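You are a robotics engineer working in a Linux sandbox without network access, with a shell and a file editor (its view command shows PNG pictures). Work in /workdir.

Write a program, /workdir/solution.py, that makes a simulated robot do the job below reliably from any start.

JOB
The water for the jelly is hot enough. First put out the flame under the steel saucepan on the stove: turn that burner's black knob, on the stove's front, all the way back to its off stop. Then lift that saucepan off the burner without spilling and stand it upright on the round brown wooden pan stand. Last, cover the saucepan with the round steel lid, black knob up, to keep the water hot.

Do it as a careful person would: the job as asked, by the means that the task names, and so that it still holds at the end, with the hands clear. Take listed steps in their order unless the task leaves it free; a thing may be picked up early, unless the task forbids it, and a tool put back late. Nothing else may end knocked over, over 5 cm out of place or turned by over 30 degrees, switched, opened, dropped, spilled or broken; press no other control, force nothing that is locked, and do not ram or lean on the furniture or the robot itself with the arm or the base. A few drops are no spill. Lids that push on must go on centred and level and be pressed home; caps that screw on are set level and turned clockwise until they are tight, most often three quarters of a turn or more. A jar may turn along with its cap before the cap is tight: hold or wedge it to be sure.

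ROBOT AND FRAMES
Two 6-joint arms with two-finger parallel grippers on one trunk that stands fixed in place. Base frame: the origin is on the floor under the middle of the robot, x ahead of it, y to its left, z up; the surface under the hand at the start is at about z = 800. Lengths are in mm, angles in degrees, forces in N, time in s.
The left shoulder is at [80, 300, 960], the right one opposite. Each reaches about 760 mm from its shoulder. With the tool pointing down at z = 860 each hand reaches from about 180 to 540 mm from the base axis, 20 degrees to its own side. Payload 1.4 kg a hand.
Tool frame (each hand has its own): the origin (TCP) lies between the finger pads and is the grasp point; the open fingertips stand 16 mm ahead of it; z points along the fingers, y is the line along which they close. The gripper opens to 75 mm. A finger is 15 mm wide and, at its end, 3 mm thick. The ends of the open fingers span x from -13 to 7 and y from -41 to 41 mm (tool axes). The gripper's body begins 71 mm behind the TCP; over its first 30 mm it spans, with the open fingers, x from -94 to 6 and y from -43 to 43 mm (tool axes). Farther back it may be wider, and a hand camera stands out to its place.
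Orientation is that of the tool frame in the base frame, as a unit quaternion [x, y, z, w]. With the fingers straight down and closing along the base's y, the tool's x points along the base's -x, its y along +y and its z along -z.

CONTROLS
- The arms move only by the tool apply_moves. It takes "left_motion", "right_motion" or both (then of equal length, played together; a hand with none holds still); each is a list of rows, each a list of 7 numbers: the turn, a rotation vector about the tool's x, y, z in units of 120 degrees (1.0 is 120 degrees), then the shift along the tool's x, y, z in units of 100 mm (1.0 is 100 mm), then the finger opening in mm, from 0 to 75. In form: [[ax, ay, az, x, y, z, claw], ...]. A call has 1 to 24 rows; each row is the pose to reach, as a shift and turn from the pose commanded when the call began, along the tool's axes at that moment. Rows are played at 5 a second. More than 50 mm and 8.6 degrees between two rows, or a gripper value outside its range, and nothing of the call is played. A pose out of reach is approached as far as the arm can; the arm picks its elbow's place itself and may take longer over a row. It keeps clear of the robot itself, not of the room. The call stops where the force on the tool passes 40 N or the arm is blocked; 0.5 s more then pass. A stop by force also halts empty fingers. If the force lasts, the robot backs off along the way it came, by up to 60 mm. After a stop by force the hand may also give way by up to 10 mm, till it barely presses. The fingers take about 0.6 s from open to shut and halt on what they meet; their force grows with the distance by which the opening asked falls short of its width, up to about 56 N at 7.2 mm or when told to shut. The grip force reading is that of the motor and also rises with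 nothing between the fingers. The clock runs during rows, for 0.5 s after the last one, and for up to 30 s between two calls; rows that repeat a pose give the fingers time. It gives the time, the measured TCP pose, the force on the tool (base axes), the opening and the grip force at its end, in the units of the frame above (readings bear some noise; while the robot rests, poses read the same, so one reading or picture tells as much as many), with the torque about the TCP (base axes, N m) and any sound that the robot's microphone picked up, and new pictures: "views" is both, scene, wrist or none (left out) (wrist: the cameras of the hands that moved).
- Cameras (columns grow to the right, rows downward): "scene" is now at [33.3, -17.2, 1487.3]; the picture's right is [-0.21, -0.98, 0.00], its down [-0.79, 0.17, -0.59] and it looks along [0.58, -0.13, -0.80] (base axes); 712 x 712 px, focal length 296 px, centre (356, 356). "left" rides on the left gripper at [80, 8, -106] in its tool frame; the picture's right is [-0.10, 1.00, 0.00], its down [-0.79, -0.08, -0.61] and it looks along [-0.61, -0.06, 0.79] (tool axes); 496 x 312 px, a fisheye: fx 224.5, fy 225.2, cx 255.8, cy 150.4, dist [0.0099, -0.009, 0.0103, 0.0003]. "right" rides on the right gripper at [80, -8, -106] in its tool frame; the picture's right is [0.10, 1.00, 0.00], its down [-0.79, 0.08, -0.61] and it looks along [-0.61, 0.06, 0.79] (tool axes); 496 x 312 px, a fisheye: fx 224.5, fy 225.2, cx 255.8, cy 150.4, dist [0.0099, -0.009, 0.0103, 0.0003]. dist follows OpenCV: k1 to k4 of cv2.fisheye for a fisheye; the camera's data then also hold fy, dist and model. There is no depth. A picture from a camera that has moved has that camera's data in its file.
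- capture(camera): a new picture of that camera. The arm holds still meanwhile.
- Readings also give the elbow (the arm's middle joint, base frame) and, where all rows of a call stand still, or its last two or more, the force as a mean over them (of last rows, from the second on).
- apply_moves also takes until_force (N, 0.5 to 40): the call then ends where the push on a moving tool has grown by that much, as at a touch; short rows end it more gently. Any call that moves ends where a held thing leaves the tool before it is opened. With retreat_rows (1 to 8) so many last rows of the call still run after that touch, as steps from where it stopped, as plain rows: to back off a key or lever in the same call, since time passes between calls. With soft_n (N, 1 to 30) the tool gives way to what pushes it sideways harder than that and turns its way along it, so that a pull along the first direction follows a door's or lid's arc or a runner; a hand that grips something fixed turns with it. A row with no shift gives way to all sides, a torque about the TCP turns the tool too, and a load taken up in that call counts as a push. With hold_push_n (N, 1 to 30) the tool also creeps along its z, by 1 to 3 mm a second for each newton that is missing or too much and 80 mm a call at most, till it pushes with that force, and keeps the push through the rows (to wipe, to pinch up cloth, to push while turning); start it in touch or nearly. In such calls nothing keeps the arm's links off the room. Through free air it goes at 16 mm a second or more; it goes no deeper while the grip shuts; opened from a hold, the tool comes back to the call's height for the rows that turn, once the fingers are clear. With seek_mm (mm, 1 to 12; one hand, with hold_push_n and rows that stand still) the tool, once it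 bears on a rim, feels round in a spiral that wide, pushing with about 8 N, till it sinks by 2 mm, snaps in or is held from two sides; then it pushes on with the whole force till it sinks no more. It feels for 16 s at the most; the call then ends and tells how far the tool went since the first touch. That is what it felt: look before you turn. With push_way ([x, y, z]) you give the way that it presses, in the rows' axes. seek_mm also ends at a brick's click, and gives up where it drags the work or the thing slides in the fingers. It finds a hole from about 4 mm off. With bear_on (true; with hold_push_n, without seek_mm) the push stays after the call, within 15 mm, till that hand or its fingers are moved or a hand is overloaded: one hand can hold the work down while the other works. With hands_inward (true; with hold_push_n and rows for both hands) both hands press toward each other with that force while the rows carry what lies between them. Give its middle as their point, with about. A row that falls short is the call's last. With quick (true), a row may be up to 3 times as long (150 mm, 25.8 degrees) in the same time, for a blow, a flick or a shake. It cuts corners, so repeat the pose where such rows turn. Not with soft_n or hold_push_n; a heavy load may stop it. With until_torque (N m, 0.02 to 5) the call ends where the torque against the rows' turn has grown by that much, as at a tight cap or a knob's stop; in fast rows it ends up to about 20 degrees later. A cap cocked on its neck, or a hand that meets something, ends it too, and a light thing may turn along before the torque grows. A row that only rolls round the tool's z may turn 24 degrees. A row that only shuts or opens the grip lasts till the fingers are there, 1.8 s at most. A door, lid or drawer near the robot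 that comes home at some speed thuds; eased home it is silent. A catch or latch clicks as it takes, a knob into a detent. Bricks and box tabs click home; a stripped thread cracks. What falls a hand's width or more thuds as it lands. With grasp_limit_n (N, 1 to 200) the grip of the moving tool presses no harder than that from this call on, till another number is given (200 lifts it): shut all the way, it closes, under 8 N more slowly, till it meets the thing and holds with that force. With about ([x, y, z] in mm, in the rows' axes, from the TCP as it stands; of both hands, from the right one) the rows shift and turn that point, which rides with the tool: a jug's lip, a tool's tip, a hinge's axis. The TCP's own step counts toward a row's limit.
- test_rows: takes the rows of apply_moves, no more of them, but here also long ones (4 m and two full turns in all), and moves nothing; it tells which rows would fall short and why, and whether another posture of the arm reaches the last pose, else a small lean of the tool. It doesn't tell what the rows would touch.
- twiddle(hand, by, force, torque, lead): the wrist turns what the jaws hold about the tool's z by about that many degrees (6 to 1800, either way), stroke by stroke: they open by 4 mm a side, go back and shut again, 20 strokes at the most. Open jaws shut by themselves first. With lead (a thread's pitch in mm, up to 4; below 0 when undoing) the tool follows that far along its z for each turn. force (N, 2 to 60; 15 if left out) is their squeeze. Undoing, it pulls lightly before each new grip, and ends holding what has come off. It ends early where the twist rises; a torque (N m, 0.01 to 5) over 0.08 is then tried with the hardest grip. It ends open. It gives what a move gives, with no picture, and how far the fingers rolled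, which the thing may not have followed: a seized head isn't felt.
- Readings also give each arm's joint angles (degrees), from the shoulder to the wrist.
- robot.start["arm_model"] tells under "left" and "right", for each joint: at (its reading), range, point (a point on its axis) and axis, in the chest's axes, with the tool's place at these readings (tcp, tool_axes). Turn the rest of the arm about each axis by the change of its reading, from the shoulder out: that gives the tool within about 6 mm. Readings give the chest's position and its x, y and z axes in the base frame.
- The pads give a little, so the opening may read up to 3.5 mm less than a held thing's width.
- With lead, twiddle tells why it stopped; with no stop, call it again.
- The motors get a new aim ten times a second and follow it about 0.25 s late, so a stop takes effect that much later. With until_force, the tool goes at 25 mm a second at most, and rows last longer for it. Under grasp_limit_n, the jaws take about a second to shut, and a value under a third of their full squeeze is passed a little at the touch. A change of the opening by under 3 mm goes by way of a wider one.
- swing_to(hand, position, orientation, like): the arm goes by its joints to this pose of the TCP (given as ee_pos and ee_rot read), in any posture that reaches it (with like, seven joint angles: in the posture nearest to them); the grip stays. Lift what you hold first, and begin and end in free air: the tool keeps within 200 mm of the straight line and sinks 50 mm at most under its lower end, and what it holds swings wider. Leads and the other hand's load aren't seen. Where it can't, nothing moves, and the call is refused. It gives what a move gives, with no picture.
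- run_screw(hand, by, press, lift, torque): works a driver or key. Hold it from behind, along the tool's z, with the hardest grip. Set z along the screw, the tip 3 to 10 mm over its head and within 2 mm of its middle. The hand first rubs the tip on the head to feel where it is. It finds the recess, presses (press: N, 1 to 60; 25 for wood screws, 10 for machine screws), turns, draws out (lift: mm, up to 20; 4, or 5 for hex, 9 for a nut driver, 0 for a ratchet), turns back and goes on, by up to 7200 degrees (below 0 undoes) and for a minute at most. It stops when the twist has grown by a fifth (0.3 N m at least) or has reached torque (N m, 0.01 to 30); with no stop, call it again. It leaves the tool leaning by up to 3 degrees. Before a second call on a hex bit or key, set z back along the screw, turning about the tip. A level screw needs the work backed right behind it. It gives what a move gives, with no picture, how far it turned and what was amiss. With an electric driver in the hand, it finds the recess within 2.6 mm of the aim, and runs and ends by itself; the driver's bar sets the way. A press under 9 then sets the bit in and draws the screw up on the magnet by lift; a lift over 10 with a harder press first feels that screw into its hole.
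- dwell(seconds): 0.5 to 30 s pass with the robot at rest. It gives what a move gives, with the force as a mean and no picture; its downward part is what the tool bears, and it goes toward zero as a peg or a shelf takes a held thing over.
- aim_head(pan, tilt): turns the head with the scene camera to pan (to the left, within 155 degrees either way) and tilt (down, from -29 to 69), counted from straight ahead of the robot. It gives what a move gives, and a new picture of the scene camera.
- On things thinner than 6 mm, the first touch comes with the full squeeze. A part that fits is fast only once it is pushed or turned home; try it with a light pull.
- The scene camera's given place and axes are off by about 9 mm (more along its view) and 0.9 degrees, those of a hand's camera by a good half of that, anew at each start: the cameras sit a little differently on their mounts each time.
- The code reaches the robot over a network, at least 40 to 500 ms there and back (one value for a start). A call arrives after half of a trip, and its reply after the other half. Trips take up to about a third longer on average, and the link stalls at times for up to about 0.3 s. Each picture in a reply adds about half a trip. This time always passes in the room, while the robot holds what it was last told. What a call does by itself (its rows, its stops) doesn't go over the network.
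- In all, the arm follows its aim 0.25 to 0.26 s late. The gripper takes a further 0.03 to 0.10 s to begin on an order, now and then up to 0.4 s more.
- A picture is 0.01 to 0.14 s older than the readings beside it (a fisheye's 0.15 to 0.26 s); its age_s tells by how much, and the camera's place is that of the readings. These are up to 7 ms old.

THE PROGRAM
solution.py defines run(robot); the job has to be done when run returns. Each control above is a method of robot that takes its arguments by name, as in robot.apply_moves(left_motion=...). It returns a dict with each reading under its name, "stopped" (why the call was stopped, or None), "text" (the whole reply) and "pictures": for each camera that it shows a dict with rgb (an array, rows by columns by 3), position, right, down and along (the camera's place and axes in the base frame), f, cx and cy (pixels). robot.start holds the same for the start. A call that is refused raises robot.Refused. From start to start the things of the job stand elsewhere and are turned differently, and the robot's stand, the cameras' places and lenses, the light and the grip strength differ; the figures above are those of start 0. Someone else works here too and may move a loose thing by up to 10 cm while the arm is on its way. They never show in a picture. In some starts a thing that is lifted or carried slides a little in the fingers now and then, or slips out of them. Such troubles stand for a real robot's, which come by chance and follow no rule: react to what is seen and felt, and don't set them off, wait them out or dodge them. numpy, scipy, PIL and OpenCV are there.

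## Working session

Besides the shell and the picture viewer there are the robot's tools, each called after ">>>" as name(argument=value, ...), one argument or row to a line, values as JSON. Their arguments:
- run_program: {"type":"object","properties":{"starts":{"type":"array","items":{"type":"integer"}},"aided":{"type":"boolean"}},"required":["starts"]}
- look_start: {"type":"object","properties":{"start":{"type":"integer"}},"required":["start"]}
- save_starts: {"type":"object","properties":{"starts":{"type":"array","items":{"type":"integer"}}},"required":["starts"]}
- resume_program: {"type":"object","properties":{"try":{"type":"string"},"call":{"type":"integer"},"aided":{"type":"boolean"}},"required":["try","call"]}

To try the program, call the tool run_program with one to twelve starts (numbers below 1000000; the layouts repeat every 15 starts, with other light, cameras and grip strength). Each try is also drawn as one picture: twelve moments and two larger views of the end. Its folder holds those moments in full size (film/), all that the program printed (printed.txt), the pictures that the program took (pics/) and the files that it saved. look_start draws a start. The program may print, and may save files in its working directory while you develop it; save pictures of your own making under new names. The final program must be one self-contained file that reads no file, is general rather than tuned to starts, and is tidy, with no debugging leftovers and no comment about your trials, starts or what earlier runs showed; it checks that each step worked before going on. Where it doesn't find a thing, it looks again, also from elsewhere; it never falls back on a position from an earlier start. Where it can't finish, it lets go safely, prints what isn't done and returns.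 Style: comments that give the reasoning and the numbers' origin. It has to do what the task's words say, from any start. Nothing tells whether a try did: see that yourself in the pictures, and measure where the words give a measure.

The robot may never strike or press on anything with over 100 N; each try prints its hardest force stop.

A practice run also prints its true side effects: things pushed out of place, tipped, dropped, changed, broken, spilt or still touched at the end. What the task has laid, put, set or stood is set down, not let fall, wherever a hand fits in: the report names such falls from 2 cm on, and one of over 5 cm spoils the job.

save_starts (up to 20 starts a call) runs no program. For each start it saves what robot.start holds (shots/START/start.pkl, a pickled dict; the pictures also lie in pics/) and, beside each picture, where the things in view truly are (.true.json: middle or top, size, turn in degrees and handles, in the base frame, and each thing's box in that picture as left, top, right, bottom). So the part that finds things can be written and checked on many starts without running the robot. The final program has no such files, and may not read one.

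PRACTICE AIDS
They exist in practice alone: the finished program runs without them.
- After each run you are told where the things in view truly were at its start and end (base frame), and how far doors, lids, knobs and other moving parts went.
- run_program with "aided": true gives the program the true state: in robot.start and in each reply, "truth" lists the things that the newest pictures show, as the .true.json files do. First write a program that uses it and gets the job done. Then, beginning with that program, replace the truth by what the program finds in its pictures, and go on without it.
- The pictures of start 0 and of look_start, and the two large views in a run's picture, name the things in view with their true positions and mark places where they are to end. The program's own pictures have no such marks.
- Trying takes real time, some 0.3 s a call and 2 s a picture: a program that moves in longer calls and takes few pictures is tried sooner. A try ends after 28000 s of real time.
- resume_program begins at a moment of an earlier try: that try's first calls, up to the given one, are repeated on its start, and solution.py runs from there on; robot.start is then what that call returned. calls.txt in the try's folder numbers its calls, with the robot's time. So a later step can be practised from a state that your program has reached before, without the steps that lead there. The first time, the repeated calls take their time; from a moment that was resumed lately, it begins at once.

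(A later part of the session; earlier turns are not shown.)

View /tmp/s114.png

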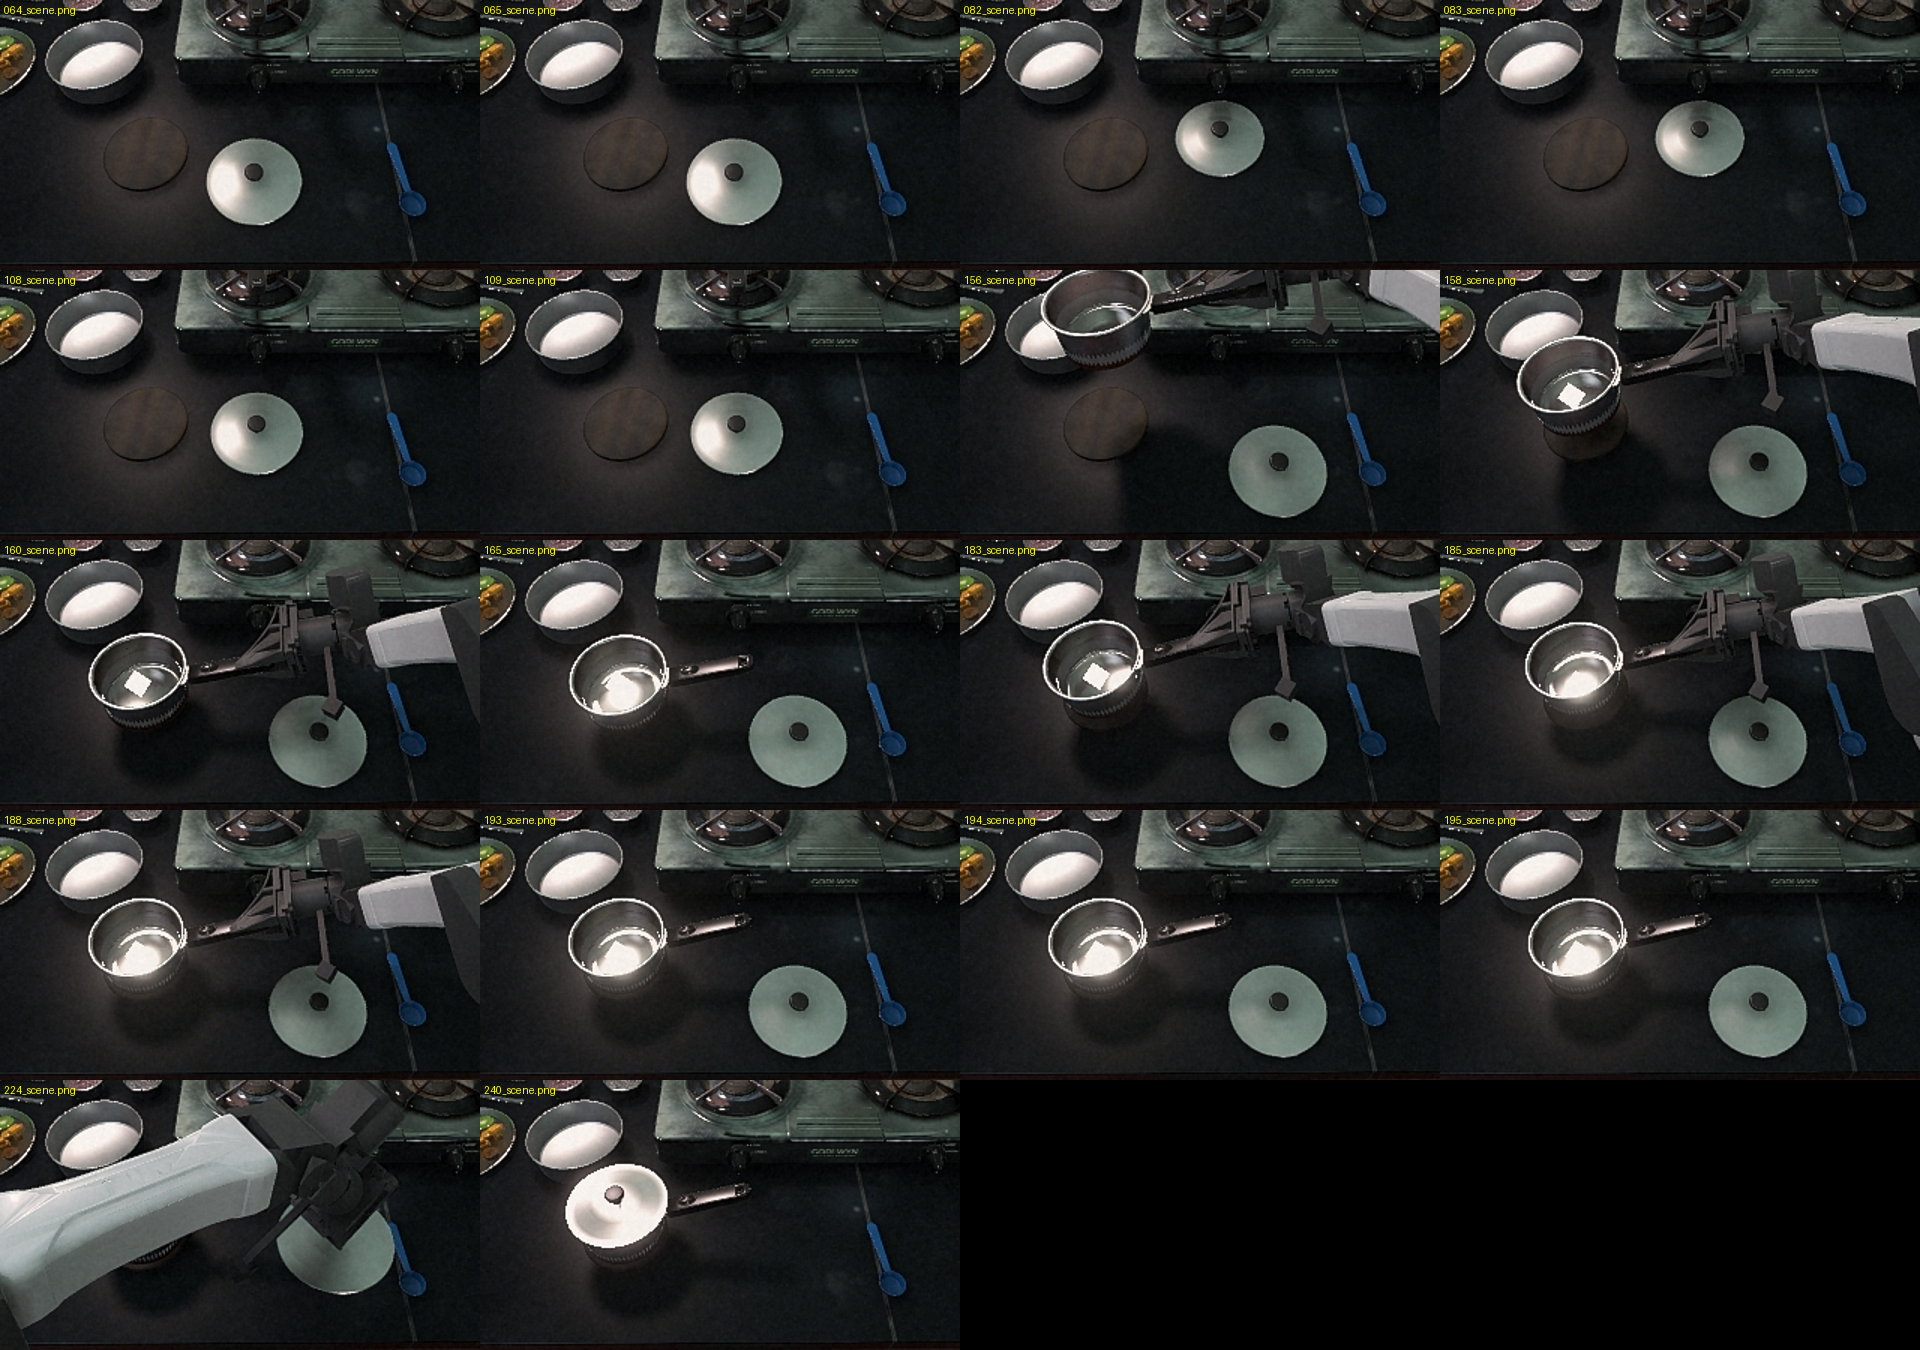

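>>> run_program(
  starts=[2000,2001,2002,2003,2004,2005,2006,2007,2008,2009,2010,2011],
)

```text
start 2000: the program ran to its end; ended at 210 s after 137 calls; force stops 0; side effects: none; picture: runs/030_start2000/film.png
truly, at the start (base frame, mm): left burner knob middle [529.0, 53.0, 856.0], turned to 90.0 degrees (shut 0.0, open 140.0); steel saucepan middle [647.0, 56.0, 970.0], turned 175.0 degrees; wooden pan stand middle [424.0, 79.0, 807.0], turned -102.0 degrees; saucepan lid middle [346.0, -119.0, 816.0], turned 100.0 degrees; blue measuring spoon middle [394.0, -315.0, 808.0], turned 7.0 degrees; right burner knob middle [529.0, -302.0, 856.0], turned to 0.0 degrees (shut 0.0, open 140.0); round cake mould middle [595.0, 365.0, 829.0], turned -90.0 degrees; drip tray middle [707.0, -301.0, 884.0], turned -90.0 degrees; burner head middle [707.0, -301.0, 884.0], turned -90.0 degrees; pan support middle [707.0, -301.0, 901.0], turned -90.0 degrees; banana slice middle [546.0, 568.0, 818.0], turned -41.0 degrees; spoilt banana slice middle [584.0, 540.0, 809.0], turned 96.0 degrees; banana slice middle [546.0, 569.0, 809.0], turned -35.0 degrees; mango cube middle [604.0, 563.0, 825.0], turned -153.0 degrees; mango cube middle [604.0, 561.0, 812.0], turned -151.0 degrees; mango cube middle [632.0, 541.0, 827.0], turned -113.0 degrees
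truly, at the end (base frame, mm): left burner knob middle [529.0, 53.0, 856.0], turned to 0.0 degrees (shut 0.0, open 140.0); steel saucepan middle [402.0, 15.0, 871.0], turned -110.0 degrees; wooden pan stand middle [424.0, 79.0, 806.0], turned -102.0 degrees; saucepan lid middle [424.0, 79.0, 907.0], turned 124.0 degrees; tea towel middle [398.0, -638.0, 803.0], its own corners [[231.0, -524.0, 801.0], [233.0, -529.0, 803.0], [240.0, -528.0, 804.0], [244.0, -528.0, 806.0]], 26% lying open; blue measuring spoon middle [394.0, -315.0, 808.0], turned 7.0 degrees; banana slice middle [546.0, 568.0, 818.0], turned -41.0 degrees; banana slice middle [542.0, 613.0, 818.0], turned -84.0 degrees; banana slice middle [543.0, 611.0, 809.0], turned -76.0 degrees; banana slice middle [552.0, 647.0, 818.0], turned 30.0 degrees; right burner knob middle [529.0, -302.0, 856.0], turned to 0.0 degrees (shut 0.0, open 140.0); banana slice middle [577.0, 593.0, 816.0], turned -34.0 degrees; spoilt banana slice middle [584.0, 540.0, 809.0], turned 96.0 degrees; mango cube middle [604.0, 563.0, 825.0], turned -153.0 degrees; mango cube middle [604.0, 561.0, 812.0], turned -151.0 degrees; mango cube middle [608.0, 590.0, 826.0], turned 87.0 degrees
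truly, parts that move: left burner knob turns from 0 (shut) to 140 (open) degrees: 90 at the start, -0 to 90.1 on the way, 0 at the end; right burner knob turns from 0 (shut) to 140 (open) degrees: 0 at the start, 0 to 0 on the way, 0 at the end; right crockery cupboard door turns from 0 (shut) to 108 (open) degrees: 0 at the start, 0 to 0 on the way, 0 at the end
Done: the flame is out, and the pan stands covered on its stand.

start 2001: the program ran to its end; ended at 288 s after 200 calls; force stops 0; side effects: none; picture: runs/030_start2001/film.png
truly, at the start (base frame, mm): left burner knob middle [579.0, -197.0, 856.0], turned to 90.0 degrees (shut 0.0, open 140.0); steel saucepan middle [697.0, -194.0, 970.0], turned 175.0 degrees; wooden pan stand middle [368.0, 200.0, 807.0], turned -138.0 degrees; saucepan lid middle [427.0, -129.0, 816.0], turned 63.0 degrees; blue measuring spoon middle [444.0, -291.0, 808.0], turned 7.0 degrees; banana slice middle [596.0, 318.0, 818.0], turned -41.0 degrees; banana slice middle [596.0, 319.0, 809.0], turned -35.0 degrees; banana slice middle [592.0, 363.0, 818.0], turned -84.0 degrees; banana slice middle [593.0, 361.0, 809.0], turned -76.0 degrees; banana slice middle [602.0, 397.0, 818.0], turned 30.0 degrees; banana slice middle [627.0, 343.0, 816.0], turned -34.0 degrees; banana slice middle [623.0, 345.0, 808.0], turned -27.0 degrees; spoilt banana slice middle [634.0, 290.0, 809.0], turned 96.0 degrees; mango cube middle [654.0, 313.0, 825.0], turned -153.0 degrees; mango cube middle [658.0, 340.0, 826.0], turned 87.0 degrees; kiwi slice middle [643.0, 392.0, 813.0], turned 170.0 degrees
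truly, at the end (base frame, mm): left burner knob middle [579.0, -197.0, 856.0], turned to 0.0 degrees (shut 0.0, open 140.0); steel saucepan middle [361.0, 132.0, 871.0], turned -97.0 degrees; wooden pan stand middle [368.0, 200.0, 806.0], turned -138.0 degrees; saucepan lid middle [367.0, 202.0, 907.0], turned 98.0 degrees; blue measuring spoon middle [444.0, -291.0, 808.0], turned 7.0 degrees; right burner knob middle [579.0, -552.0, 856.0], turned to 0.0 degrees (shut 0.0, open 140.0); black grape middle [587.0, 570.0, 812.0], turned -111.0 degrees; green grape middle [582.0, 593.0, 812.0], turned -24.0 degrees; green grape middle [599.0, 548.0, 812.0], turned 82.0 degrees; banana slice middle [602.0, 397.0, 818.0], turned 30.0 degrees; black grape middle [616.0, 532.0, 812.0], turned 69.0 degrees; banana slice middle [592.0, 363.0, 818.0], turned -84.0 degrees; banana slice middle [602.0, 397.0, 809.0], turned 21.0 degrees; orange segment middle [615.0, 563.0, 812.0], turned 141.0 degrees; orange segment middle [604.0, 612.0, 811.0], turned 95.0 degrees; banana slice middle [593.0, 361.0, 809.0], turned -76.0 degrees
truly, parts that move: left burner knob turns from 0 (shut) to 140 (open) degrees: 90 at the start, -0 to 90.1 on the way, 0 at the end; right burner knob turns from 0 (shut) to 140 (open) degrees: 0 at the start, 0 to 0 on the way, 0 at the end
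Mishap: the right arm stopped in row 10 (right hand): the held thing left the tool; the commanded pose is now the measured one
Mishap: the right arm stopped in row 1 (right hand): the held thing left the tool; the commanded pose is now the measured one
Mishap: the right arm stopped in row 10 (right hand): the held thing left the tool; the commanded pose is now the measured one
Done: the flame is out, and the pan stands covered on its stand.

start 2002: the program ran to its end; ended at 179 s after 131 calls; force stops 0; side effects: none; picture: runs/030_start2002/film.png
truly, at the start (base frame, mm): left burner knob middle [579.0, 3.0, 856.0], turned to 90.0 degrees (shut 0.0, open 140.0); steel saucepan middle [697.0, 6.0, 970.0], turned 175.0 degrees; wooden pan stand middle [409.0, 231.0, 807.0], turned 106.0 degrees; saucepan lid middle [422.0, -4.0, 816.0], turned 133.0 degrees; blue measuring spoon middle [444.0, -154.0, 808.0], turned 7.0 degrees; right burner knob middle [579.0, -352.0, 856.0], turned to 0.0 degrees (shut 0.0, open 140.0); round cake mould middle [645.0, 315.0, 829.0], turned -90.0 degrees; banana slice middle [596.0, 518.0, 818.0], turned -41.0 degrees; banana slice middle [596.0, 519.0, 809.0], turned -35.0 degrees; spoilt banana slice middle [634.0, 490.0, 809.0], turned 96.0 degrees; banana slice middle [592.0, 563.0, 818.0], turned -84.0 degrees; banana slice middle [593.0, 561.0, 809.0], turned -76.0 degrees; banana slice middle [627.0, 543.0, 816.0], turned -34.0 degrees; banana slice middle [623.0, 545.0, 808.0], turned -27.0 degrees; mango cube middle [658.0, 540.0, 826.0], turned 87.0 degrees; drip tray middle [757.0, -351.0, 884.0], turned -90.0 degrees
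truly, at the end (base frame, mm): left burner knob middle [579.0, 3.0, 856.0], turned to 0.0 degrees (shut 0.0, open 140.0); steel saucepan middle [406.0, 166.0, 871.0], turned -91.0 degrees; wooden pan stand middle [409.0, 231.0, 806.0], turned 107.0 degrees; saucepan lid middle [408.0, 234.0, 907.0], turned 130.0 degrees; tea towel middle [448.0, -688.0, 803.0], its own corners [[281.0, -574.0, 801.0], [283.0, -579.0, 803.0], [290.0, -578.0, 804.0], [294.0, -578.0, 806.0]], 26% lying open; right burner knob middle [579.0, -352.0, 856.0], turned to 0.0 degrees (shut 0.0, open 140.0); banana slice middle [596.0, 518.0, 818.0], turned -41.0 degrees; banana slice middle [592.0, 563.0, 818.0], turned -84.0 degrees; banana slice middle [596.0, 519.0, 809.0], turned -35.0 degrees; banana slice middle [593.0, 561.0, 809.0], turned -76.0 degrees; banana slice middle [602.0, 597.0, 818.0], turned 30.0 degrees; banana slice middle [602.0, 597.0, 809.0], turned 21.0 degrees; banana slice middle [627.0, 543.0, 816.0], turned -34.0 degrees; banana slice middle [623.0, 545.0, 808.0], turned -27.0 degrees; spoilt banana slice middle [634.0, 490.0, 809.0], turned 96.0 degrees; mango cube middle [654.0, 513.0, 825.0], turned -153.0 degrees
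truly, parts that move: left burner knob turns from 0 (shut) to 140 (open) degrees: 90 at the start, -0 to 90.3 on the way, 0 at the end; right burner knob turns from 0 (shut) to 140 (open) degrees: 0 at the start, 0 to 0 on the way, 0 at the end; right crockery cupboard door turns from 0 (shut) to 108 (open) degrees: 0 at the start, 0 to 0 on the way, 0 at the end
Mishap: the right hand does not see the lid
Done: the flame is out, and the pan stands covered on its stand.

start 2003: the program ran to its end; ended at 181 s after 113 calls; force stops 0; side effects: none; picture: runs/030_start2003/film.png
truly, at the start (base frame, mm): left burner knob middle [579.0, 3.0, 856.0], turned to 90.0 degrees (shut 0.0, open 140.0); steel saucepan middle [697.0, 6.0, 970.0], turned 175.0 degrees; wooden pan stand middle [360.0, 78.0, 807.0], turned 131.0 degrees; saucepan lid middle [426.0, -167.0, 816.0], turned -86.0 degrees; blue measuring spoon middle [444.0, -330.0, 808.0], turned 7.0 degrees; right burner knob middle [579.0, -352.0, 856.0], turned to 0.0 degrees (shut 0.0, open 140.0); round cake mould middle [645.0, 315.0, 829.0], turned -90.0 degrees; banana slice middle [596.0, 518.0, 818.0], turned -41.0 degrees; banana slice middle [596.0, 519.0, 809.0], turned -35.0 degrees; banana slice middle [592.0, 563.0, 818.0], turned -84.0 degrees; banana slice middle [593.0, 561.0, 809.0], turned -76.0 degrees; banana slice middle [627.0, 543.0, 816.0], turned -34.0 degrees; banana slice middle [623.0, 545.0, 808.0], turned -27.0 degrees; mango cube middle [658.0, 540.0, 826.0], turned 87.0 degrees; drip tray middle [757.0, -351.0, 884.0], turned -90.0 degrees; burner head middle [757.0, -351.0, 884.0], turned -90.0 degrees
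truly, at the end (base frame, mm): left burner knob middle [579.0, 3.0, 856.0], turned to 0.0 degrees (shut 0.0, open 140.0); steel saucepan middle [337.0, 11.0, 870.0], turned -104.0 degrees; wooden pan stand middle [360.0, 78.0, 806.0], turned 131.0 degrees; saucepan lid middle [355.0, 77.0, 907.0], turned -53.0 degrees; blue measuring spoon middle [444.0, -330.0, 808.0], turned 7.0 degrees; tea towel middle [448.0, -688.0, 803.0], its own corners [[281.0, -574.0, 801.0], [283.0, -579.0, 803.0], [290.0, -578.0, 804.0], [294.0, -578.0, 806.0]], 26% lying open; banana slice middle [596.0, 518.0, 818.0], turned -41.0 degrees; right burner knob middle [579.0, -352.0, 856.0], turned to 0.0 degrees (shut 0.0, open 140.0); banana slice middle [592.0, 563.0, 818.0], turned -84.0 degrees; banana slice middle [593.0, 561.0, 809.0], turned -76.0 degrees; banana slice middle [602.0, 597.0, 818.0], turned 30.0 degrees; banana slice middle [627.0, 543.0, 816.0], turned -34.0 degrees; spoilt banana slice middle [634.0, 490.0, 809.0], turned 96.0 degrees; mango cube middle [654.0, 513.0, 825.0], turned -153.0 degrees; kiwi slice middle [643.0, 592.0, 813.0], turned 170.0 degrees; mango cube middle [658.0, 540.0, 826.0], turned 87.0 degrees
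truly, parts that move: left burner knob turns from 0 (shut) to 140 (open) degrees: 90 at the start, -0 to 90.1 on the way, 0 at the end; right burner knob turns from 0 (shut) to 140 (open) degrees: 0 at the start, 0 to 0 on the way, 0 at the end
Done: the flame is out, and the pan stands covered on its stand.

start 2004: the program ran to its end; ended at 238 s after 173 calls; force stops 0; side effects: none; picture: runs/030_start2004/film.png
truly, at the start (base frame, mm): left burner knob middle [579.0, 3.0, 856.0], turned to 90.0 degrees (shut 0.0, open 140.0); steel saucepan middle [697.0, 6.0, 970.0], turned 175.0 degrees; wooden pan stand middle [456.0, 198.0, 807.0], turned -5.0 degrees; saucepan lid middle [405.0, 12.0, 816.0], turned 168.0 degrees; blue measuring spoon middle [401.0, -232.0, 808.0], turned 7.0 degrees; right burner knob middle [579.0, -352.0, 856.0], turned to 0.0 degrees (shut 0.0, open 140.0); round cake mould middle [645.0, 315.0, 829.0], turned -90.0 degrees; banana slice middle [596.0, 518.0, 818.0], turned -41.0 degrees; banana slice middle [596.0, 519.0, 809.0], turned -35.0 degrees; spoilt banana slice middle [634.0, 490.0, 809.0], turned 96.0 degrees; banana slice middle [592.0, 563.0, 818.0], turned -84.0 degrees; banana slice middle [593.0, 561.0, 809.0], turned -76.0 degrees; banana slice middle [627.0, 543.0, 816.0], turned -34.0 degrees; mango cube middle [658.0, 540.0, 826.0], turned 87.0 degrees; drip tray middle [757.0, -351.0, 884.0], turned -90.0 degrees; burner head middle [757.0, -351.0, 884.0], turned -90.0 degrees
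truly, at the end (base frame, mm): left burner knob middle [579.0, 3.0, 856.0], turned to 0.0 degrees (shut 0.0, open 140.0); steel saucepan middle [450.0, 130.0, 871.0], turned -95.0 degrees; wooden pan stand middle [456.0, 198.0, 806.0], turned -5.0 degrees; saucepan lid middle [457.0, 199.0, 907.0], turned -167.0 degrees; tea towel middle [448.0, -688.0, 803.0], its own corners [[281.0, -574.0, 801.0], [283.0, -579.0, 803.0], [290.0, -578.0, 804.0], [294.0, -578.0, 806.0]], 26% lying open; blue measuring spoon middle [401.0, -232.0, 808.0], turned 7.0 degrees; right burner knob middle [579.0, -352.0, 856.0], turned to 0.0 degrees (shut 0.0, open 140.0); banana slice middle [596.0, 518.0, 818.0], turned -41.0 degrees; banana slice middle [592.0, 563.0, 818.0], turned -84.0 degrees; banana slice middle [596.0, 519.0, 809.0], turned -35.0 degrees; banana slice middle [593.0, 561.0, 809.0], turned -76.0 degrees; banana slice middle [602.0, 597.0, 818.0], turned 30.0 degrees; banana slice middle [627.0, 543.0, 816.0], turned -34.0 degrees; spoilt banana slice middle [634.0, 490.0, 809.0], turned 96.0 degrees; mango cube middle [654.0, 513.0, 825.0], turned -153.0 degrees; kiwi slice middle [643.0, 592.0, 813.0], turned 170.0 degrees
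truly, parts that move: left burner knob turns from 0 (shut) to 140 (open) degrees: 90 at the start, -0 to 90 on the way, 0 at the end; right burner knob turns from 0 (shut) to 140 (open) degrees: 0 at the start, 0 to 0 on the way, 0 at the end; right crockery cupboard door turns from 0 (shut) to 108 (open) degrees: 0 at the start, 0 to 0 on the way, 0 at the end
Done: the flame is out, and the pan stands covered on its stand.

start 2005: the program ran to its end; ended at 193 s after 133 calls; force stops 0; side effects: none; picture: runs/030_start2005/film.png
truly, at the start (base frame, mm): left burner knob middle [579.0, 3.0, 856.0], turned to 90.0 degrees (shut 0.0, open 140.0); steel saucepan middle [697.0, 6.0, 970.0], turned 175.0 degrees; wooden pan stand middle [349.0, 198.0, 807.0], turned -13.0 degrees; saucepan lid middle [470.0, -107.0, 816.0], turned 134.0 degrees; blue measuring spoon middle [444.0, -276.0, 808.0], turned 7.0 degrees; right burner knob middle [579.0, -352.0, 856.0], turned to 0.0 degrees (shut 0.0, open 140.0); round cake mould middle [645.0, 315.0, 829.0], turned -90.0 degrees; banana slice middle [596.0, 518.0, 818.0], turned -41.0 degrees; spoilt banana slice middle [634.0, 490.0, 809.0], turned 96.0 degrees; banana slice middle [592.0, 563.0, 818.0], turned -84.0 degrees; banana slice middle [593.0, 561.0, 809.0], turned -76.0 degrees; mango cube middle [654.0, 513.0, 825.0], turned -153.0 degrees; banana slice middle [627.0, 543.0, 816.0], turned -34.0 degrees; banana slice middle [623.0, 545.0, 808.0], turned -27.0 degrees; mango cube middle [658.0, 540.0, 826.0], turned 87.0 degrees; drip tray middle [757.0, -351.0, 884.0], turned -90.0 degrees
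truly, at the end (base frame, mm): left burner knob middle [579.0, 3.0, 856.0], turned to 0.0 degrees (shut 0.0, open 140.0); steel saucepan middle [343.0, 127.0, 871.0], turned -89.0 degrees; wooden pan stand middle [349.0, 198.0, 806.0], turned -13.0 degrees; saucepan lid middle [341.0, 196.0, 907.0], turned 175.0 degrees; tea towel middle [448.0, -688.0, 803.0], its own corners [[281.0, -574.0, 801.0], [283.0, -579.0, 803.0], [290.0, -578.0, 804.0], [294.0, -578.0, 806.0]], 26% lying open; blue measuring spoon middle [444.0, -276.0, 808.0], turned 7.0 degrees; banana slice middle [596.0, 518.0, 818.0], turned -41.0 degrees; banana slice middle [592.0, 563.0, 818.0], turned -84.0 degrees; right burner knob middle [579.0, -352.0, 856.0], turned to 0.0 degrees (shut 0.0, open 140.0); banana slice middle [602.0, 597.0, 818.0], turned 30.0 degrees; banana slice middle [627.0, 543.0, 816.0], turned -34.0 degrees; spoilt banana slice middle [634.0, 490.0, 809.0], turned 96.0 degrees; mango cube middle [654.0, 513.0, 825.0], turned -153.0 degrees; mango cube middle [658.0, 540.0, 826.0], turned 87.0 degrees; kiwi slice middle [643.0, 592.0, 813.0], turned 170.0 degrees; mango cube middle [654.0, 511.0, 812.0], turned -151.0 degrees
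truly, parts that move: left burner knob turns from 0 (shut) to 140 (open) degrees: 90 at the start, -0 to 90.1 on the way, 0 at the end; right burner knob turns from 0 (shut) to 140 (open) degrees: 0 at the start, 0 to 0 on the way, 0 at the end
Mishap: the right hand does not see the lid
Done: the flame is out, and the pan stands covered on its stand.

start 2006: the program ran to its end; ended at 161 s after 107 calls; force stops 0; side effects: none; picture: runs/030_start2006/film.png
truly, at the start (base frame, mm): left burner knob middle [579.0, 53.0, 856.0], turned to 90.0 degrees (shut 0.0, open 140.0); steel saucepan middle [697.0, 56.0, 970.0], turned 175.0 degrees; wooden pan stand middle [392.0, 219.0, 807.0], turned -15.0 degrees; saucepan lid middle [374.0, -78.0, 816.0], turned 82.0 degrees; blue measuring spoon middle [444.0, -255.0, 808.0], turned 7.0 degrees; right burner knob middle [579.0, -302.0, 856.0], turned to 0.0 degrees (shut 0.0, open 140.0); round cake mould middle [645.0, 365.0, 829.0], turned -90.0 degrees; banana slice middle [596.0, 568.0, 818.0], turned -41.0 degrees; banana slice middle [596.0, 569.0, 809.0], turned -35.0 degrees; spoilt banana slice middle [634.0, 540.0, 809.0], turned 96.0 degrees; tea towel middle [448.0, -638.0, 803.0], its own corners [[281.0, -524.0, 801.0], [283.0, -529.0, 803.0], [290.0, -528.0, 804.0], [294.0, -528.0, 806.0]], 26% lying open; drip tray middle [757.0, -301.0, 884.0], turned -90.0 degrees; burner head middle [757.0, -301.0, 884.0], turned -90.0 degrees; pan support middle [757.0, -301.0, 901.0], turned -90.0 degrees; mango cube middle [654.0, 563.0, 825.0], turned -153.0 degrees; mango cube middle [654.0, 561.0, 812.0], turned -151.0 degrees
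truly, at the end (base frame, mm): left burner knob middle [579.0, 53.0, 856.0], turned to 0.0 degrees (shut 0.0, open 140.0); steel saucepan middle [381.0, 146.0, 871.0], turned -91.0 degrees; wooden pan stand middle [392.0, 219.0, 806.0], turned -15.0 degrees; saucepan lid middle [382.0, 213.0, 907.0], turned 77.0 degrees; tea towel middle [448.0, -638.0, 803.0], its own corners [[281.0, -524.0, 801.0], [283.0, -529.0, 803.0], [290.0, -528.0, 804.0], [294.0, -528.0, 806.0]], 26% lying open; blue measuring spoon middle [444.0, -255.0, 808.0], turned 7.0 degrees; banana slice middle [596.0, 568.0, 818.0], turned -41.0 degrees; banana slice middle [596.0, 569.0, 809.0], turned -35.0 degrees; banana slice middle [592.0, 613.0, 818.0], turned -84.0 degrees; banana slice middle [593.0, 611.0, 809.0], turned -76.0 degrees; right burner knob middle [579.0, -302.0, 856.0], turned to 0.0 degrees (shut 0.0, open 140.0); banana slice middle [602.0, 647.0, 818.0], turned 30.0 degrees; banana slice middle [602.0, 647.0, 809.0], turned 21.0 degrees; banana slice middle [627.0, 593.0, 816.0], turned -34.0 degrees; spoilt banana slice middle [634.0, 540.0, 809.0], turned 96.0 degrees; mango cube middle [654.0, 563.0, 825.0], turned -153.0 degrees
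truly, parts that move: left burner knob turns from 0 (shut) to 140 (open) degrees: 90 at the start, -0 to 90.4 on the way, 0 at the end; right burner knob turns from 0 (shut) to 140 (open) degrees: 0 at the start, 0 to 0 on the way, 0 at the end; right crockery cupboard door turns from 0 (shut) to 108 (open) degrees: 0 at the start, 0 to 0 on the way, 0 at the end
Done: the flame is out, and the pan stands covered on its stand.

start 2007: the program ran to its end; ended at 196 s after 116 calls; force stops 0; side effects: none; picture: runs/030_start2007/film.png
truly, at the start (base frame, mm): left burner knob middle [579.0, 3.0, 856.0], turned to 90.0 degrees (shut 0.0, open 140.0); steel saucepan middle [697.0, 6.0, 970.0], turned 175.0 degrees; wooden pan stand middle [383.0, 130.0, 807.0], turned 30.0 degrees; saucepan lid middle [467.0, -176.0, 816.0], turned -4.0 degrees; blue measuring spoon middle [444.0, -323.0, 808.0], turned 7.0 degrees; right burner knob middle [579.0, -352.0, 856.0], turned to 0.0 degrees (shut 0.0, open 140.0); round cake mould middle [645.0, 315.0, 829.0], turned -90.0 degrees; banana slice middle [596.0, 518.0, 818.0], turned -41.0 degrees; banana slice middle [596.0, 519.0, 809.0], turned -35.0 degrees; banana slice middle [592.0, 563.0, 818.0], turned -84.0 degrees; banana slice middle [593.0, 561.0, 809.0], turned -76.0 degrees; banana slice middle [627.0, 543.0, 816.0], turned -34.0 degrees; mango cube middle [658.0, 540.0, 826.0], turned 87.0 degrees; drip tray middle [757.0, -351.0, 884.0], turned -90.0 degrees; burner head middle [757.0, -351.0, 884.0], turned -90.0 degrees; pan support middle [757.0, -351.0, 901.0], turned -90.0 degrees
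truly, at the end (base frame, mm): left burner knob middle [579.0, 3.0, 856.0], turned to 0.0 degrees (shut 0.0, open 140.0); steel saucepan middle [364.0, 61.0, 871.0], turned -101.0 degrees; wooden pan stand middle [383.0, 130.0, 806.0], turned 30.0 degrees; saucepan lid middle [379.0, 129.0, 907.0], turned 33.0 degrees; tea towel middle [448.0, -688.0, 803.0], its own corners [[281.0, -574.0, 801.0], [283.0, -579.0, 803.0], [290.0, -578.0, 804.0], [294.0, -578.0, 806.0]], 26% lying open; blue measuring spoon middle [444.0, -323.0, 808.0], turned 7.0 degrees; banana slice middle [596.0, 518.0, 818.0], turned -41.0 degrees; banana slice middle [592.0, 563.0, 818.0], turned -84.0 degrees; banana slice middle [596.0, 519.0, 809.0], turned -35.0 degrees; banana slice middle [593.0, 561.0, 809.0], turned -76.0 degrees; right burner knob middle [579.0, -352.0, 856.0], turned to 0.0 degrees (shut 0.0, open 140.0); banana slice middle [602.0, 597.0, 818.0], turned 30.0 degrees; banana slice middle [627.0, 543.0, 816.0], turned -34.0 degrees; spoilt banana slice middle [634.0, 490.0, 809.0], turned 96.0 degrees; mango cube middle [654.0, 513.0, 825.0], turned -153.0 degrees; mango cube middle [658.0, 540.0, 826.0], turned 87.0 degrees
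truly, parts that move: left burner knob turns from 0 (shut) to 140 (open) degrees: 90 at the start, -0 to 90 on the way, 0 at the end; right burner knob turns from 0 (shut) to 140 (open) degrees: 0 at the start, 0 to 0 on the way, 0 at the end
Done: the flame is out, and the pan stands covered on its stand.

start 2008: the program ran to its end; ended at 203 s after 140 calls; force stops 0; side effects: none; picture: runs/030_start2008/film.png
truly, at the start (base frame, mm): left burner knob middle [629.0, -247.0, 856.0], turned to 90.0 degrees (shut 0.0, open 140.0); steel saucepan middle [747.0, -244.0, 970.0], turned 175.0 degrees; wooden pan stand middle [444.0, 198.0, 807.0], turned -106.0 degrees; saucepan lid middle [401.0, -92.0, 816.0], turned 141.0 degrees; blue measuring spoon middle [494.0, -329.0, 808.0], turned 7.0 degrees; banana slice middle [642.0, 313.0, 818.0], turned -84.0 degrees; banana slice middle [643.0, 311.0, 809.0], turned -76.0 degrees; banana slice middle [646.0, 268.0, 818.0], turned -41.0 degrees; banana slice middle [646.0, 269.0, 809.0], turned -35.0 degrees; banana slice middle [652.0, 347.0, 818.0], turned 30.0 degrees; banana slice middle [677.0, 293.0, 816.0], turned -34.0 degrees; spoilt banana slice middle [684.0, 240.0, 809.0], turned 96.0 degrees; kiwi slice middle [693.0, 342.0, 813.0], turned 170.0 degrees; mango cube middle [704.0, 263.0, 825.0], turned -153.0 degrees; mango cube middle [708.0, 290.0, 826.0], turned 87.0 degrees; mango cube middle [704.0, 261.0, 812.0], turned -151.0 degrees
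truly, at the end (base frame, mm): left burner knob middle [629.0, -247.0, 856.0], turned to 0.0 degrees (shut 0.0, open 140.0); steel saucepan middle [432.0, 134.0, 871.0], turned -95.0 degrees; wooden pan stand middle [444.0, 198.0, 806.0], turned -106.0 degrees; saucepan lid middle [439.0, 201.0, 907.0], turned 177.0 degrees; blue measuring spoon middle [494.0, -329.0, 808.0], turned 7.0 degrees; right burner knob middle [629.0, -602.0, 856.0], turned to 0.0 degrees (shut 0.0, open 140.0); green grape middle [632.0, 543.0, 812.0], turned -24.0 degrees; black grape middle [637.0, 520.0, 812.0], turned -111.0 degrees; green grape middle [649.0, 498.0, 812.0], turned 82.0 degrees; orange segment middle [654.0, 562.0, 811.0], turned 95.0 degrees; orange segment middle [665.0, 513.0, 812.0], turned 141.0 degrees; black grape middle [666.0, 482.0, 812.0], turned 69.0 degrees; banana slice middle [652.0, 347.0, 818.0], turned 30.0 degrees
truly, parts that move: left burner knob turns from 0 (shut) to 140 (open) degrees: 90 at the start, -0 to 90.1 on the way, 0 at the end; right burner knob turns from 0 (shut) to 140 (open) degrees: 0 at the start, 0 to 0 on the way, 0 at the end; right crockery cupboard door turns from 0 (shut) to 108 (open) degrees: 0 at the start, 0 to 0 on the way, 0 at the end
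Mishap: the left arm stopped in row 11 (left hand): the held thing left the tool; the commanded pose is now the measured one
Done: the flame is out, and the pan stands covered on its stand.

start 2009: the program ran to its end; ended at 190 s after 113 calls; force stops 0; side effects: none; picture: runs/030_start2009/film.png
truly, at the start (base frame, mm): left burner knob middle [579.0, 3.0, 856.0], turned to 90.0 degrees (shut 0.0, open 140.0); steel saucepan middle [697.0, 6.0, 970.0], turned 175.0 degrees; wooden pan stand middle [441.0, 97.0, 807.0], turned -147.0 degrees; saucepan lid middle [400.0, -281.0, 816.0], turned -90.0 degrees; blue measuring spoon middle [444.0, -413.0, 808.0], turned 7.0 degrees; right burner knob middle [579.0, -352.0, 856.0], turned to 0.0 degrees (shut 0.0, open 140.0); round cake mould middle [645.0, 315.0, 829.0], turned -90.0 degrees; banana slice middle [596.0, 518.0, 818.0], turned -41.0 degrees; banana slice middle [596.0, 519.0, 809.0], turned -35.0 degrees; banana slice middle [592.0, 563.0, 818.0], turned -84.0 degrees; banana slice middle [593.0, 561.0, 809.0], turned -76.0 degrees; banana slice middle [627.0, 543.0, 816.0], turned -34.0 degrees; banana slice middle [623.0, 545.0, 808.0], turned -27.0 degrees; mango cube middle [658.0, 540.0, 826.0], turned 87.0 degrees; drip tray middle [757.0, -351.0, 884.0], turned -90.0 degrees; burner head middle [757.0, -351.0, 884.0], turned -90.0 degrees
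truly, at the end (base frame, mm): left burner knob middle [579.0, 3.0, 856.0], turned to 0.0 degrees (shut 0.0, open 140.0); steel saucepan middle [419.0, 31.0, 870.0], turned -105.0 degrees; wooden pan stand middle [441.0, 97.0, 806.0], turned -147.0 degrees; saucepan lid middle [436.0, 99.0, 907.0], turned -47.0 degrees; blue measuring spoon middle [444.0, -413.0, 808.0], turned 7.0 degrees; tea towel middle [448.0, -688.0, 803.0], its own corners [[281.0, -574.0, 801.0], [283.0, -579.0, 803.0], [290.0, -578.0, 804.0], [294.0, -578.0, 806.0]], 26% lying open; right burner knob middle [579.0, -352.0, 856.0], turned to 0.0 degrees (shut 0.0, open 140.0); banana slice middle [596.0, 518.0, 818.0], turned -41.0 degrees; banana slice middle [592.0, 563.0, 818.0], turned -84.0 degrees; banana slice middle [593.0, 561.0, 809.0], turned -76.0 degrees; banana slice middle [602.0, 597.0, 818.0], turned 30.0 degrees; banana slice middle [627.0, 543.0, 816.0], turned -34.0 degrees; spoilt banana slice middle [634.0, 490.0, 809.0], turned 96.0 degrees; mango cube middle [654.0, 513.0, 825.0], turned -153.0 degrees; kiwi slice middle [643.0, 592.0, 813.0], turned 170.0 degrees; mango cube middle [658.0, 540.0, 826.0], turned 87.0 degrees
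truly, parts that move: left burner knob turns from 0 (shut) to 140 (open) degrees: 90 at the start, -0 to 90.1 on the way, 0 at the end; right burner knob turns from 0 (shut) to 140 (open) degrees: 0 at the start, 0 to 0 on the way, 0 at the end
Done: the flame is out, and the pan stands covered on its stand.

start 2010: the program ran to its end; ended at 152 s after 113 calls; force stops 0; side effects: none; picture: runs/030_start2010/film.png
truly, at the start (base frame, mm): left burner knob middle [579.0, -97.0, 856.0], turned to 90.0 degrees (shut 0.0, open 140.0); steel saucepan middle [697.0, -94.0, 970.0], turned 175.0 degrees; wooden pan stand middle [392.0, 156.0, 807.0], turned 94.0 degrees; saucepan lid middle [444.0, -174.0, 816.0], turned -114.0 degrees; blue measuring spoon middle [444.0, -364.0, 808.0], turned 7.0 degrees; right burner knob middle [579.0, -452.0, 856.0], turned to 0.0 degrees (shut 0.0, open 140.0); banana slice middle [596.0, 418.0, 818.0], turned -41.0 degrees; banana slice middle [592.0, 463.0, 818.0], turned -84.0 degrees; banana slice middle [593.0, 461.0, 809.0], turned -76.0 degrees; spoilt banana slice middle [634.0, 390.0, 809.0], turned 96.0 degrees; round cake mould middle [645.0, 215.0, 829.0], turned -90.0 degrees; banana slice middle [627.0, 443.0, 816.0], turned -34.0 degrees; banana slice middle [623.0, 445.0, 808.0], turned -27.0 degrees; banana slice middle [602.0, 497.0, 818.0], turned 30.0 degrees; mango cube middle [658.0, 440.0, 826.0], turned 87.0 degrees; mango cube middle [682.0, 391.0, 827.0], turned -113.0 degrees
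truly, at the end (base frame, mm): left burner knob middle [579.0, -97.0, 856.0], turned to 0.0 degrees (shut 0.0, open 140.0); steel saucepan middle [380.0, 84.0, 871.0], turned -93.0 degrees; wooden pan stand middle [392.0, 156.0, 806.0], turned 94.0 degrees; saucepan lid middle [387.0, 154.0, 907.0], turned -78.0 degrees; blue measuring spoon middle [444.0, -364.0, 808.0], turned 7.0 degrees; right burner knob middle [579.0, -452.0, 856.0], turned to 0.0 degrees (shut 0.0, open 140.0); tea towel middle [448.0, -788.0, 803.0], its own corners [[281.0, -674.0, 801.0], [283.0, -679.0, 803.0], [290.0, -678.0, 804.0], [294.0, -678.0, 806.0]], 26% lying open; banana slice middle [592.0, 463.0, 818.0], turned -84.0 degrees; banana slice middle [602.0, 497.0, 818.0], turned 30.0 degrees; banana slice middle [593.0, 461.0, 809.0], turned -76.0 degrees; banana slice middle [596.0, 418.0, 818.0], turned -41.0 degrees; black grape middle [587.0, 670.0, 812.0], turned -111.0 degrees; green grape middle [599.0, 648.0, 812.0], turned 82.0 degrees; green grape middle [582.0, 693.0, 812.0], turned -24.0 degrees; banana slice middle [627.0, 443.0, 816.0], turned -34.0 degrees; black grape middle [616.0, 632.0, 812.0], turned 69.0 degrees
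truly, parts that move: left burner knob turns from 0 (shut) to 140 (open) degrees: 90 at the start, -0 to 90.5 on the way, 0 at the end; right burner knob turns from 0 (shut) to 140 (open) degrees: 0 at the start, 0 to 0 on the way, 0 at the end
Done: the flame is out, and the pan stands covered on its stand.

start 2011: the program ran to its end; ended at 188 s after 138 calls; force stops 0; side effects: none; picture: runs/030_start2011/film.png
truly, at the start (base frame, mm): left burner knob middle [579.0, 3.0, 856.0], turned to 90.0 degrees (shut 0.0, open 140.0); steel saucepan middle [697.0, 6.0, 970.0], turned 175.0 degrees; wooden pan stand middle [348.0, -16.0, 807.0], turned -95.0 degrees; saucepan lid middle [430.0, -186.0, 816.0], turned -91.0 degrees; blue measuring spoon middle [444.0, -322.0, 808.0], turned 7.0 degrees; right burner knob middle [579.0, -352.0, 856.0], turned to 0.0 degrees (shut 0.0, open 140.0); round cake mould middle [645.0, 315.0, 829.0], turned -90.0 degrees; banana slice middle [596.0, 518.0, 818.0], turned -41.0 degrees; banana slice middle [592.0, 563.0, 818.0], turned -84.0 degrees; banana slice middle [593.0, 561.0, 809.0], turned -76.0 degrees; banana slice middle [627.0, 543.0, 816.0], turned -34.0 degrees; banana slice middle [602.0, 597.0, 818.0], turned 30.0 degrees; drip tray middle [757.0, -351.0, 884.0], turned -90.0 degrees; burner head middle [757.0, -351.0, 884.0], turned -90.0 degrees; pan support middle [757.0, -351.0, 901.0], turned -90.0 degrees; banana slice middle [602.0, 597.0, 809.0], turned 21.0 degrees
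truly, at the end (base frame, mm): left burner knob middle [579.0, 3.0, 856.0], turned to 0.0 degrees (shut 0.0, open 140.0); steel saucepan middle [309.0, -74.0, 871.0], turned -123.0 degrees; wooden pan stand middle [348.0, -16.0, 806.0], turned -95.0 degrees; saucepan lid middle [348.0, -17.0, 907.0], turned -85.0 degrees; tea towel middle [448.0, -688.0, 803.0], its own corners [[281.0, -574.0, 801.0], [283.0, -579.0, 803.0], [290.0, -578.0, 804.0], [294.0, -578.0, 806.0]], 26% lying open; blue measuring spoon middle [444.0, -322.0, 808.0], turned 7.0 degrees; banana slice middle [596.0, 518.0, 818.0], turned -41.0 degrees; banana slice middle [592.0, 563.0, 818.0], turned -84.0 degrees; banana slice middle [593.0, 561.0, 809.0], turned -76.0 degrees; right burner knob middle [579.0, -352.0, 856.0], turned to 0.0 degrees (shut 0.0, open 140.0); banana slice middle [602.0, 597.0, 818.0], turned 30.0 degrees; banana slice middle [627.0, 543.0, 816.0], turned -34.0 degrees; spoilt banana slice middle [634.0, 490.0, 809.0], turned 96.0 degrees; mango cube middle [654.0, 513.0, 825.0], turned -153.0 degrees; kiwi slice middle [643.0, 592.0, 813.0], turned 170.0 degrees; mango cube middle [658.0, 540.0, 826.0], turned 87.0 degrees
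truly, parts that move: left burner knob turns from 0 (shut) to 140 (open) degrees: 90 at the start, -0 to 90 on the way, 0 at the end; right burner knob turns from 0 (shut) to 140 (open) degrees: 0 at the start, 0 to 0 on the way, 0 at the end
Mishap: the right hand does not see the lid
Done: the flame is out, and the pan stands covered on its stand.
```

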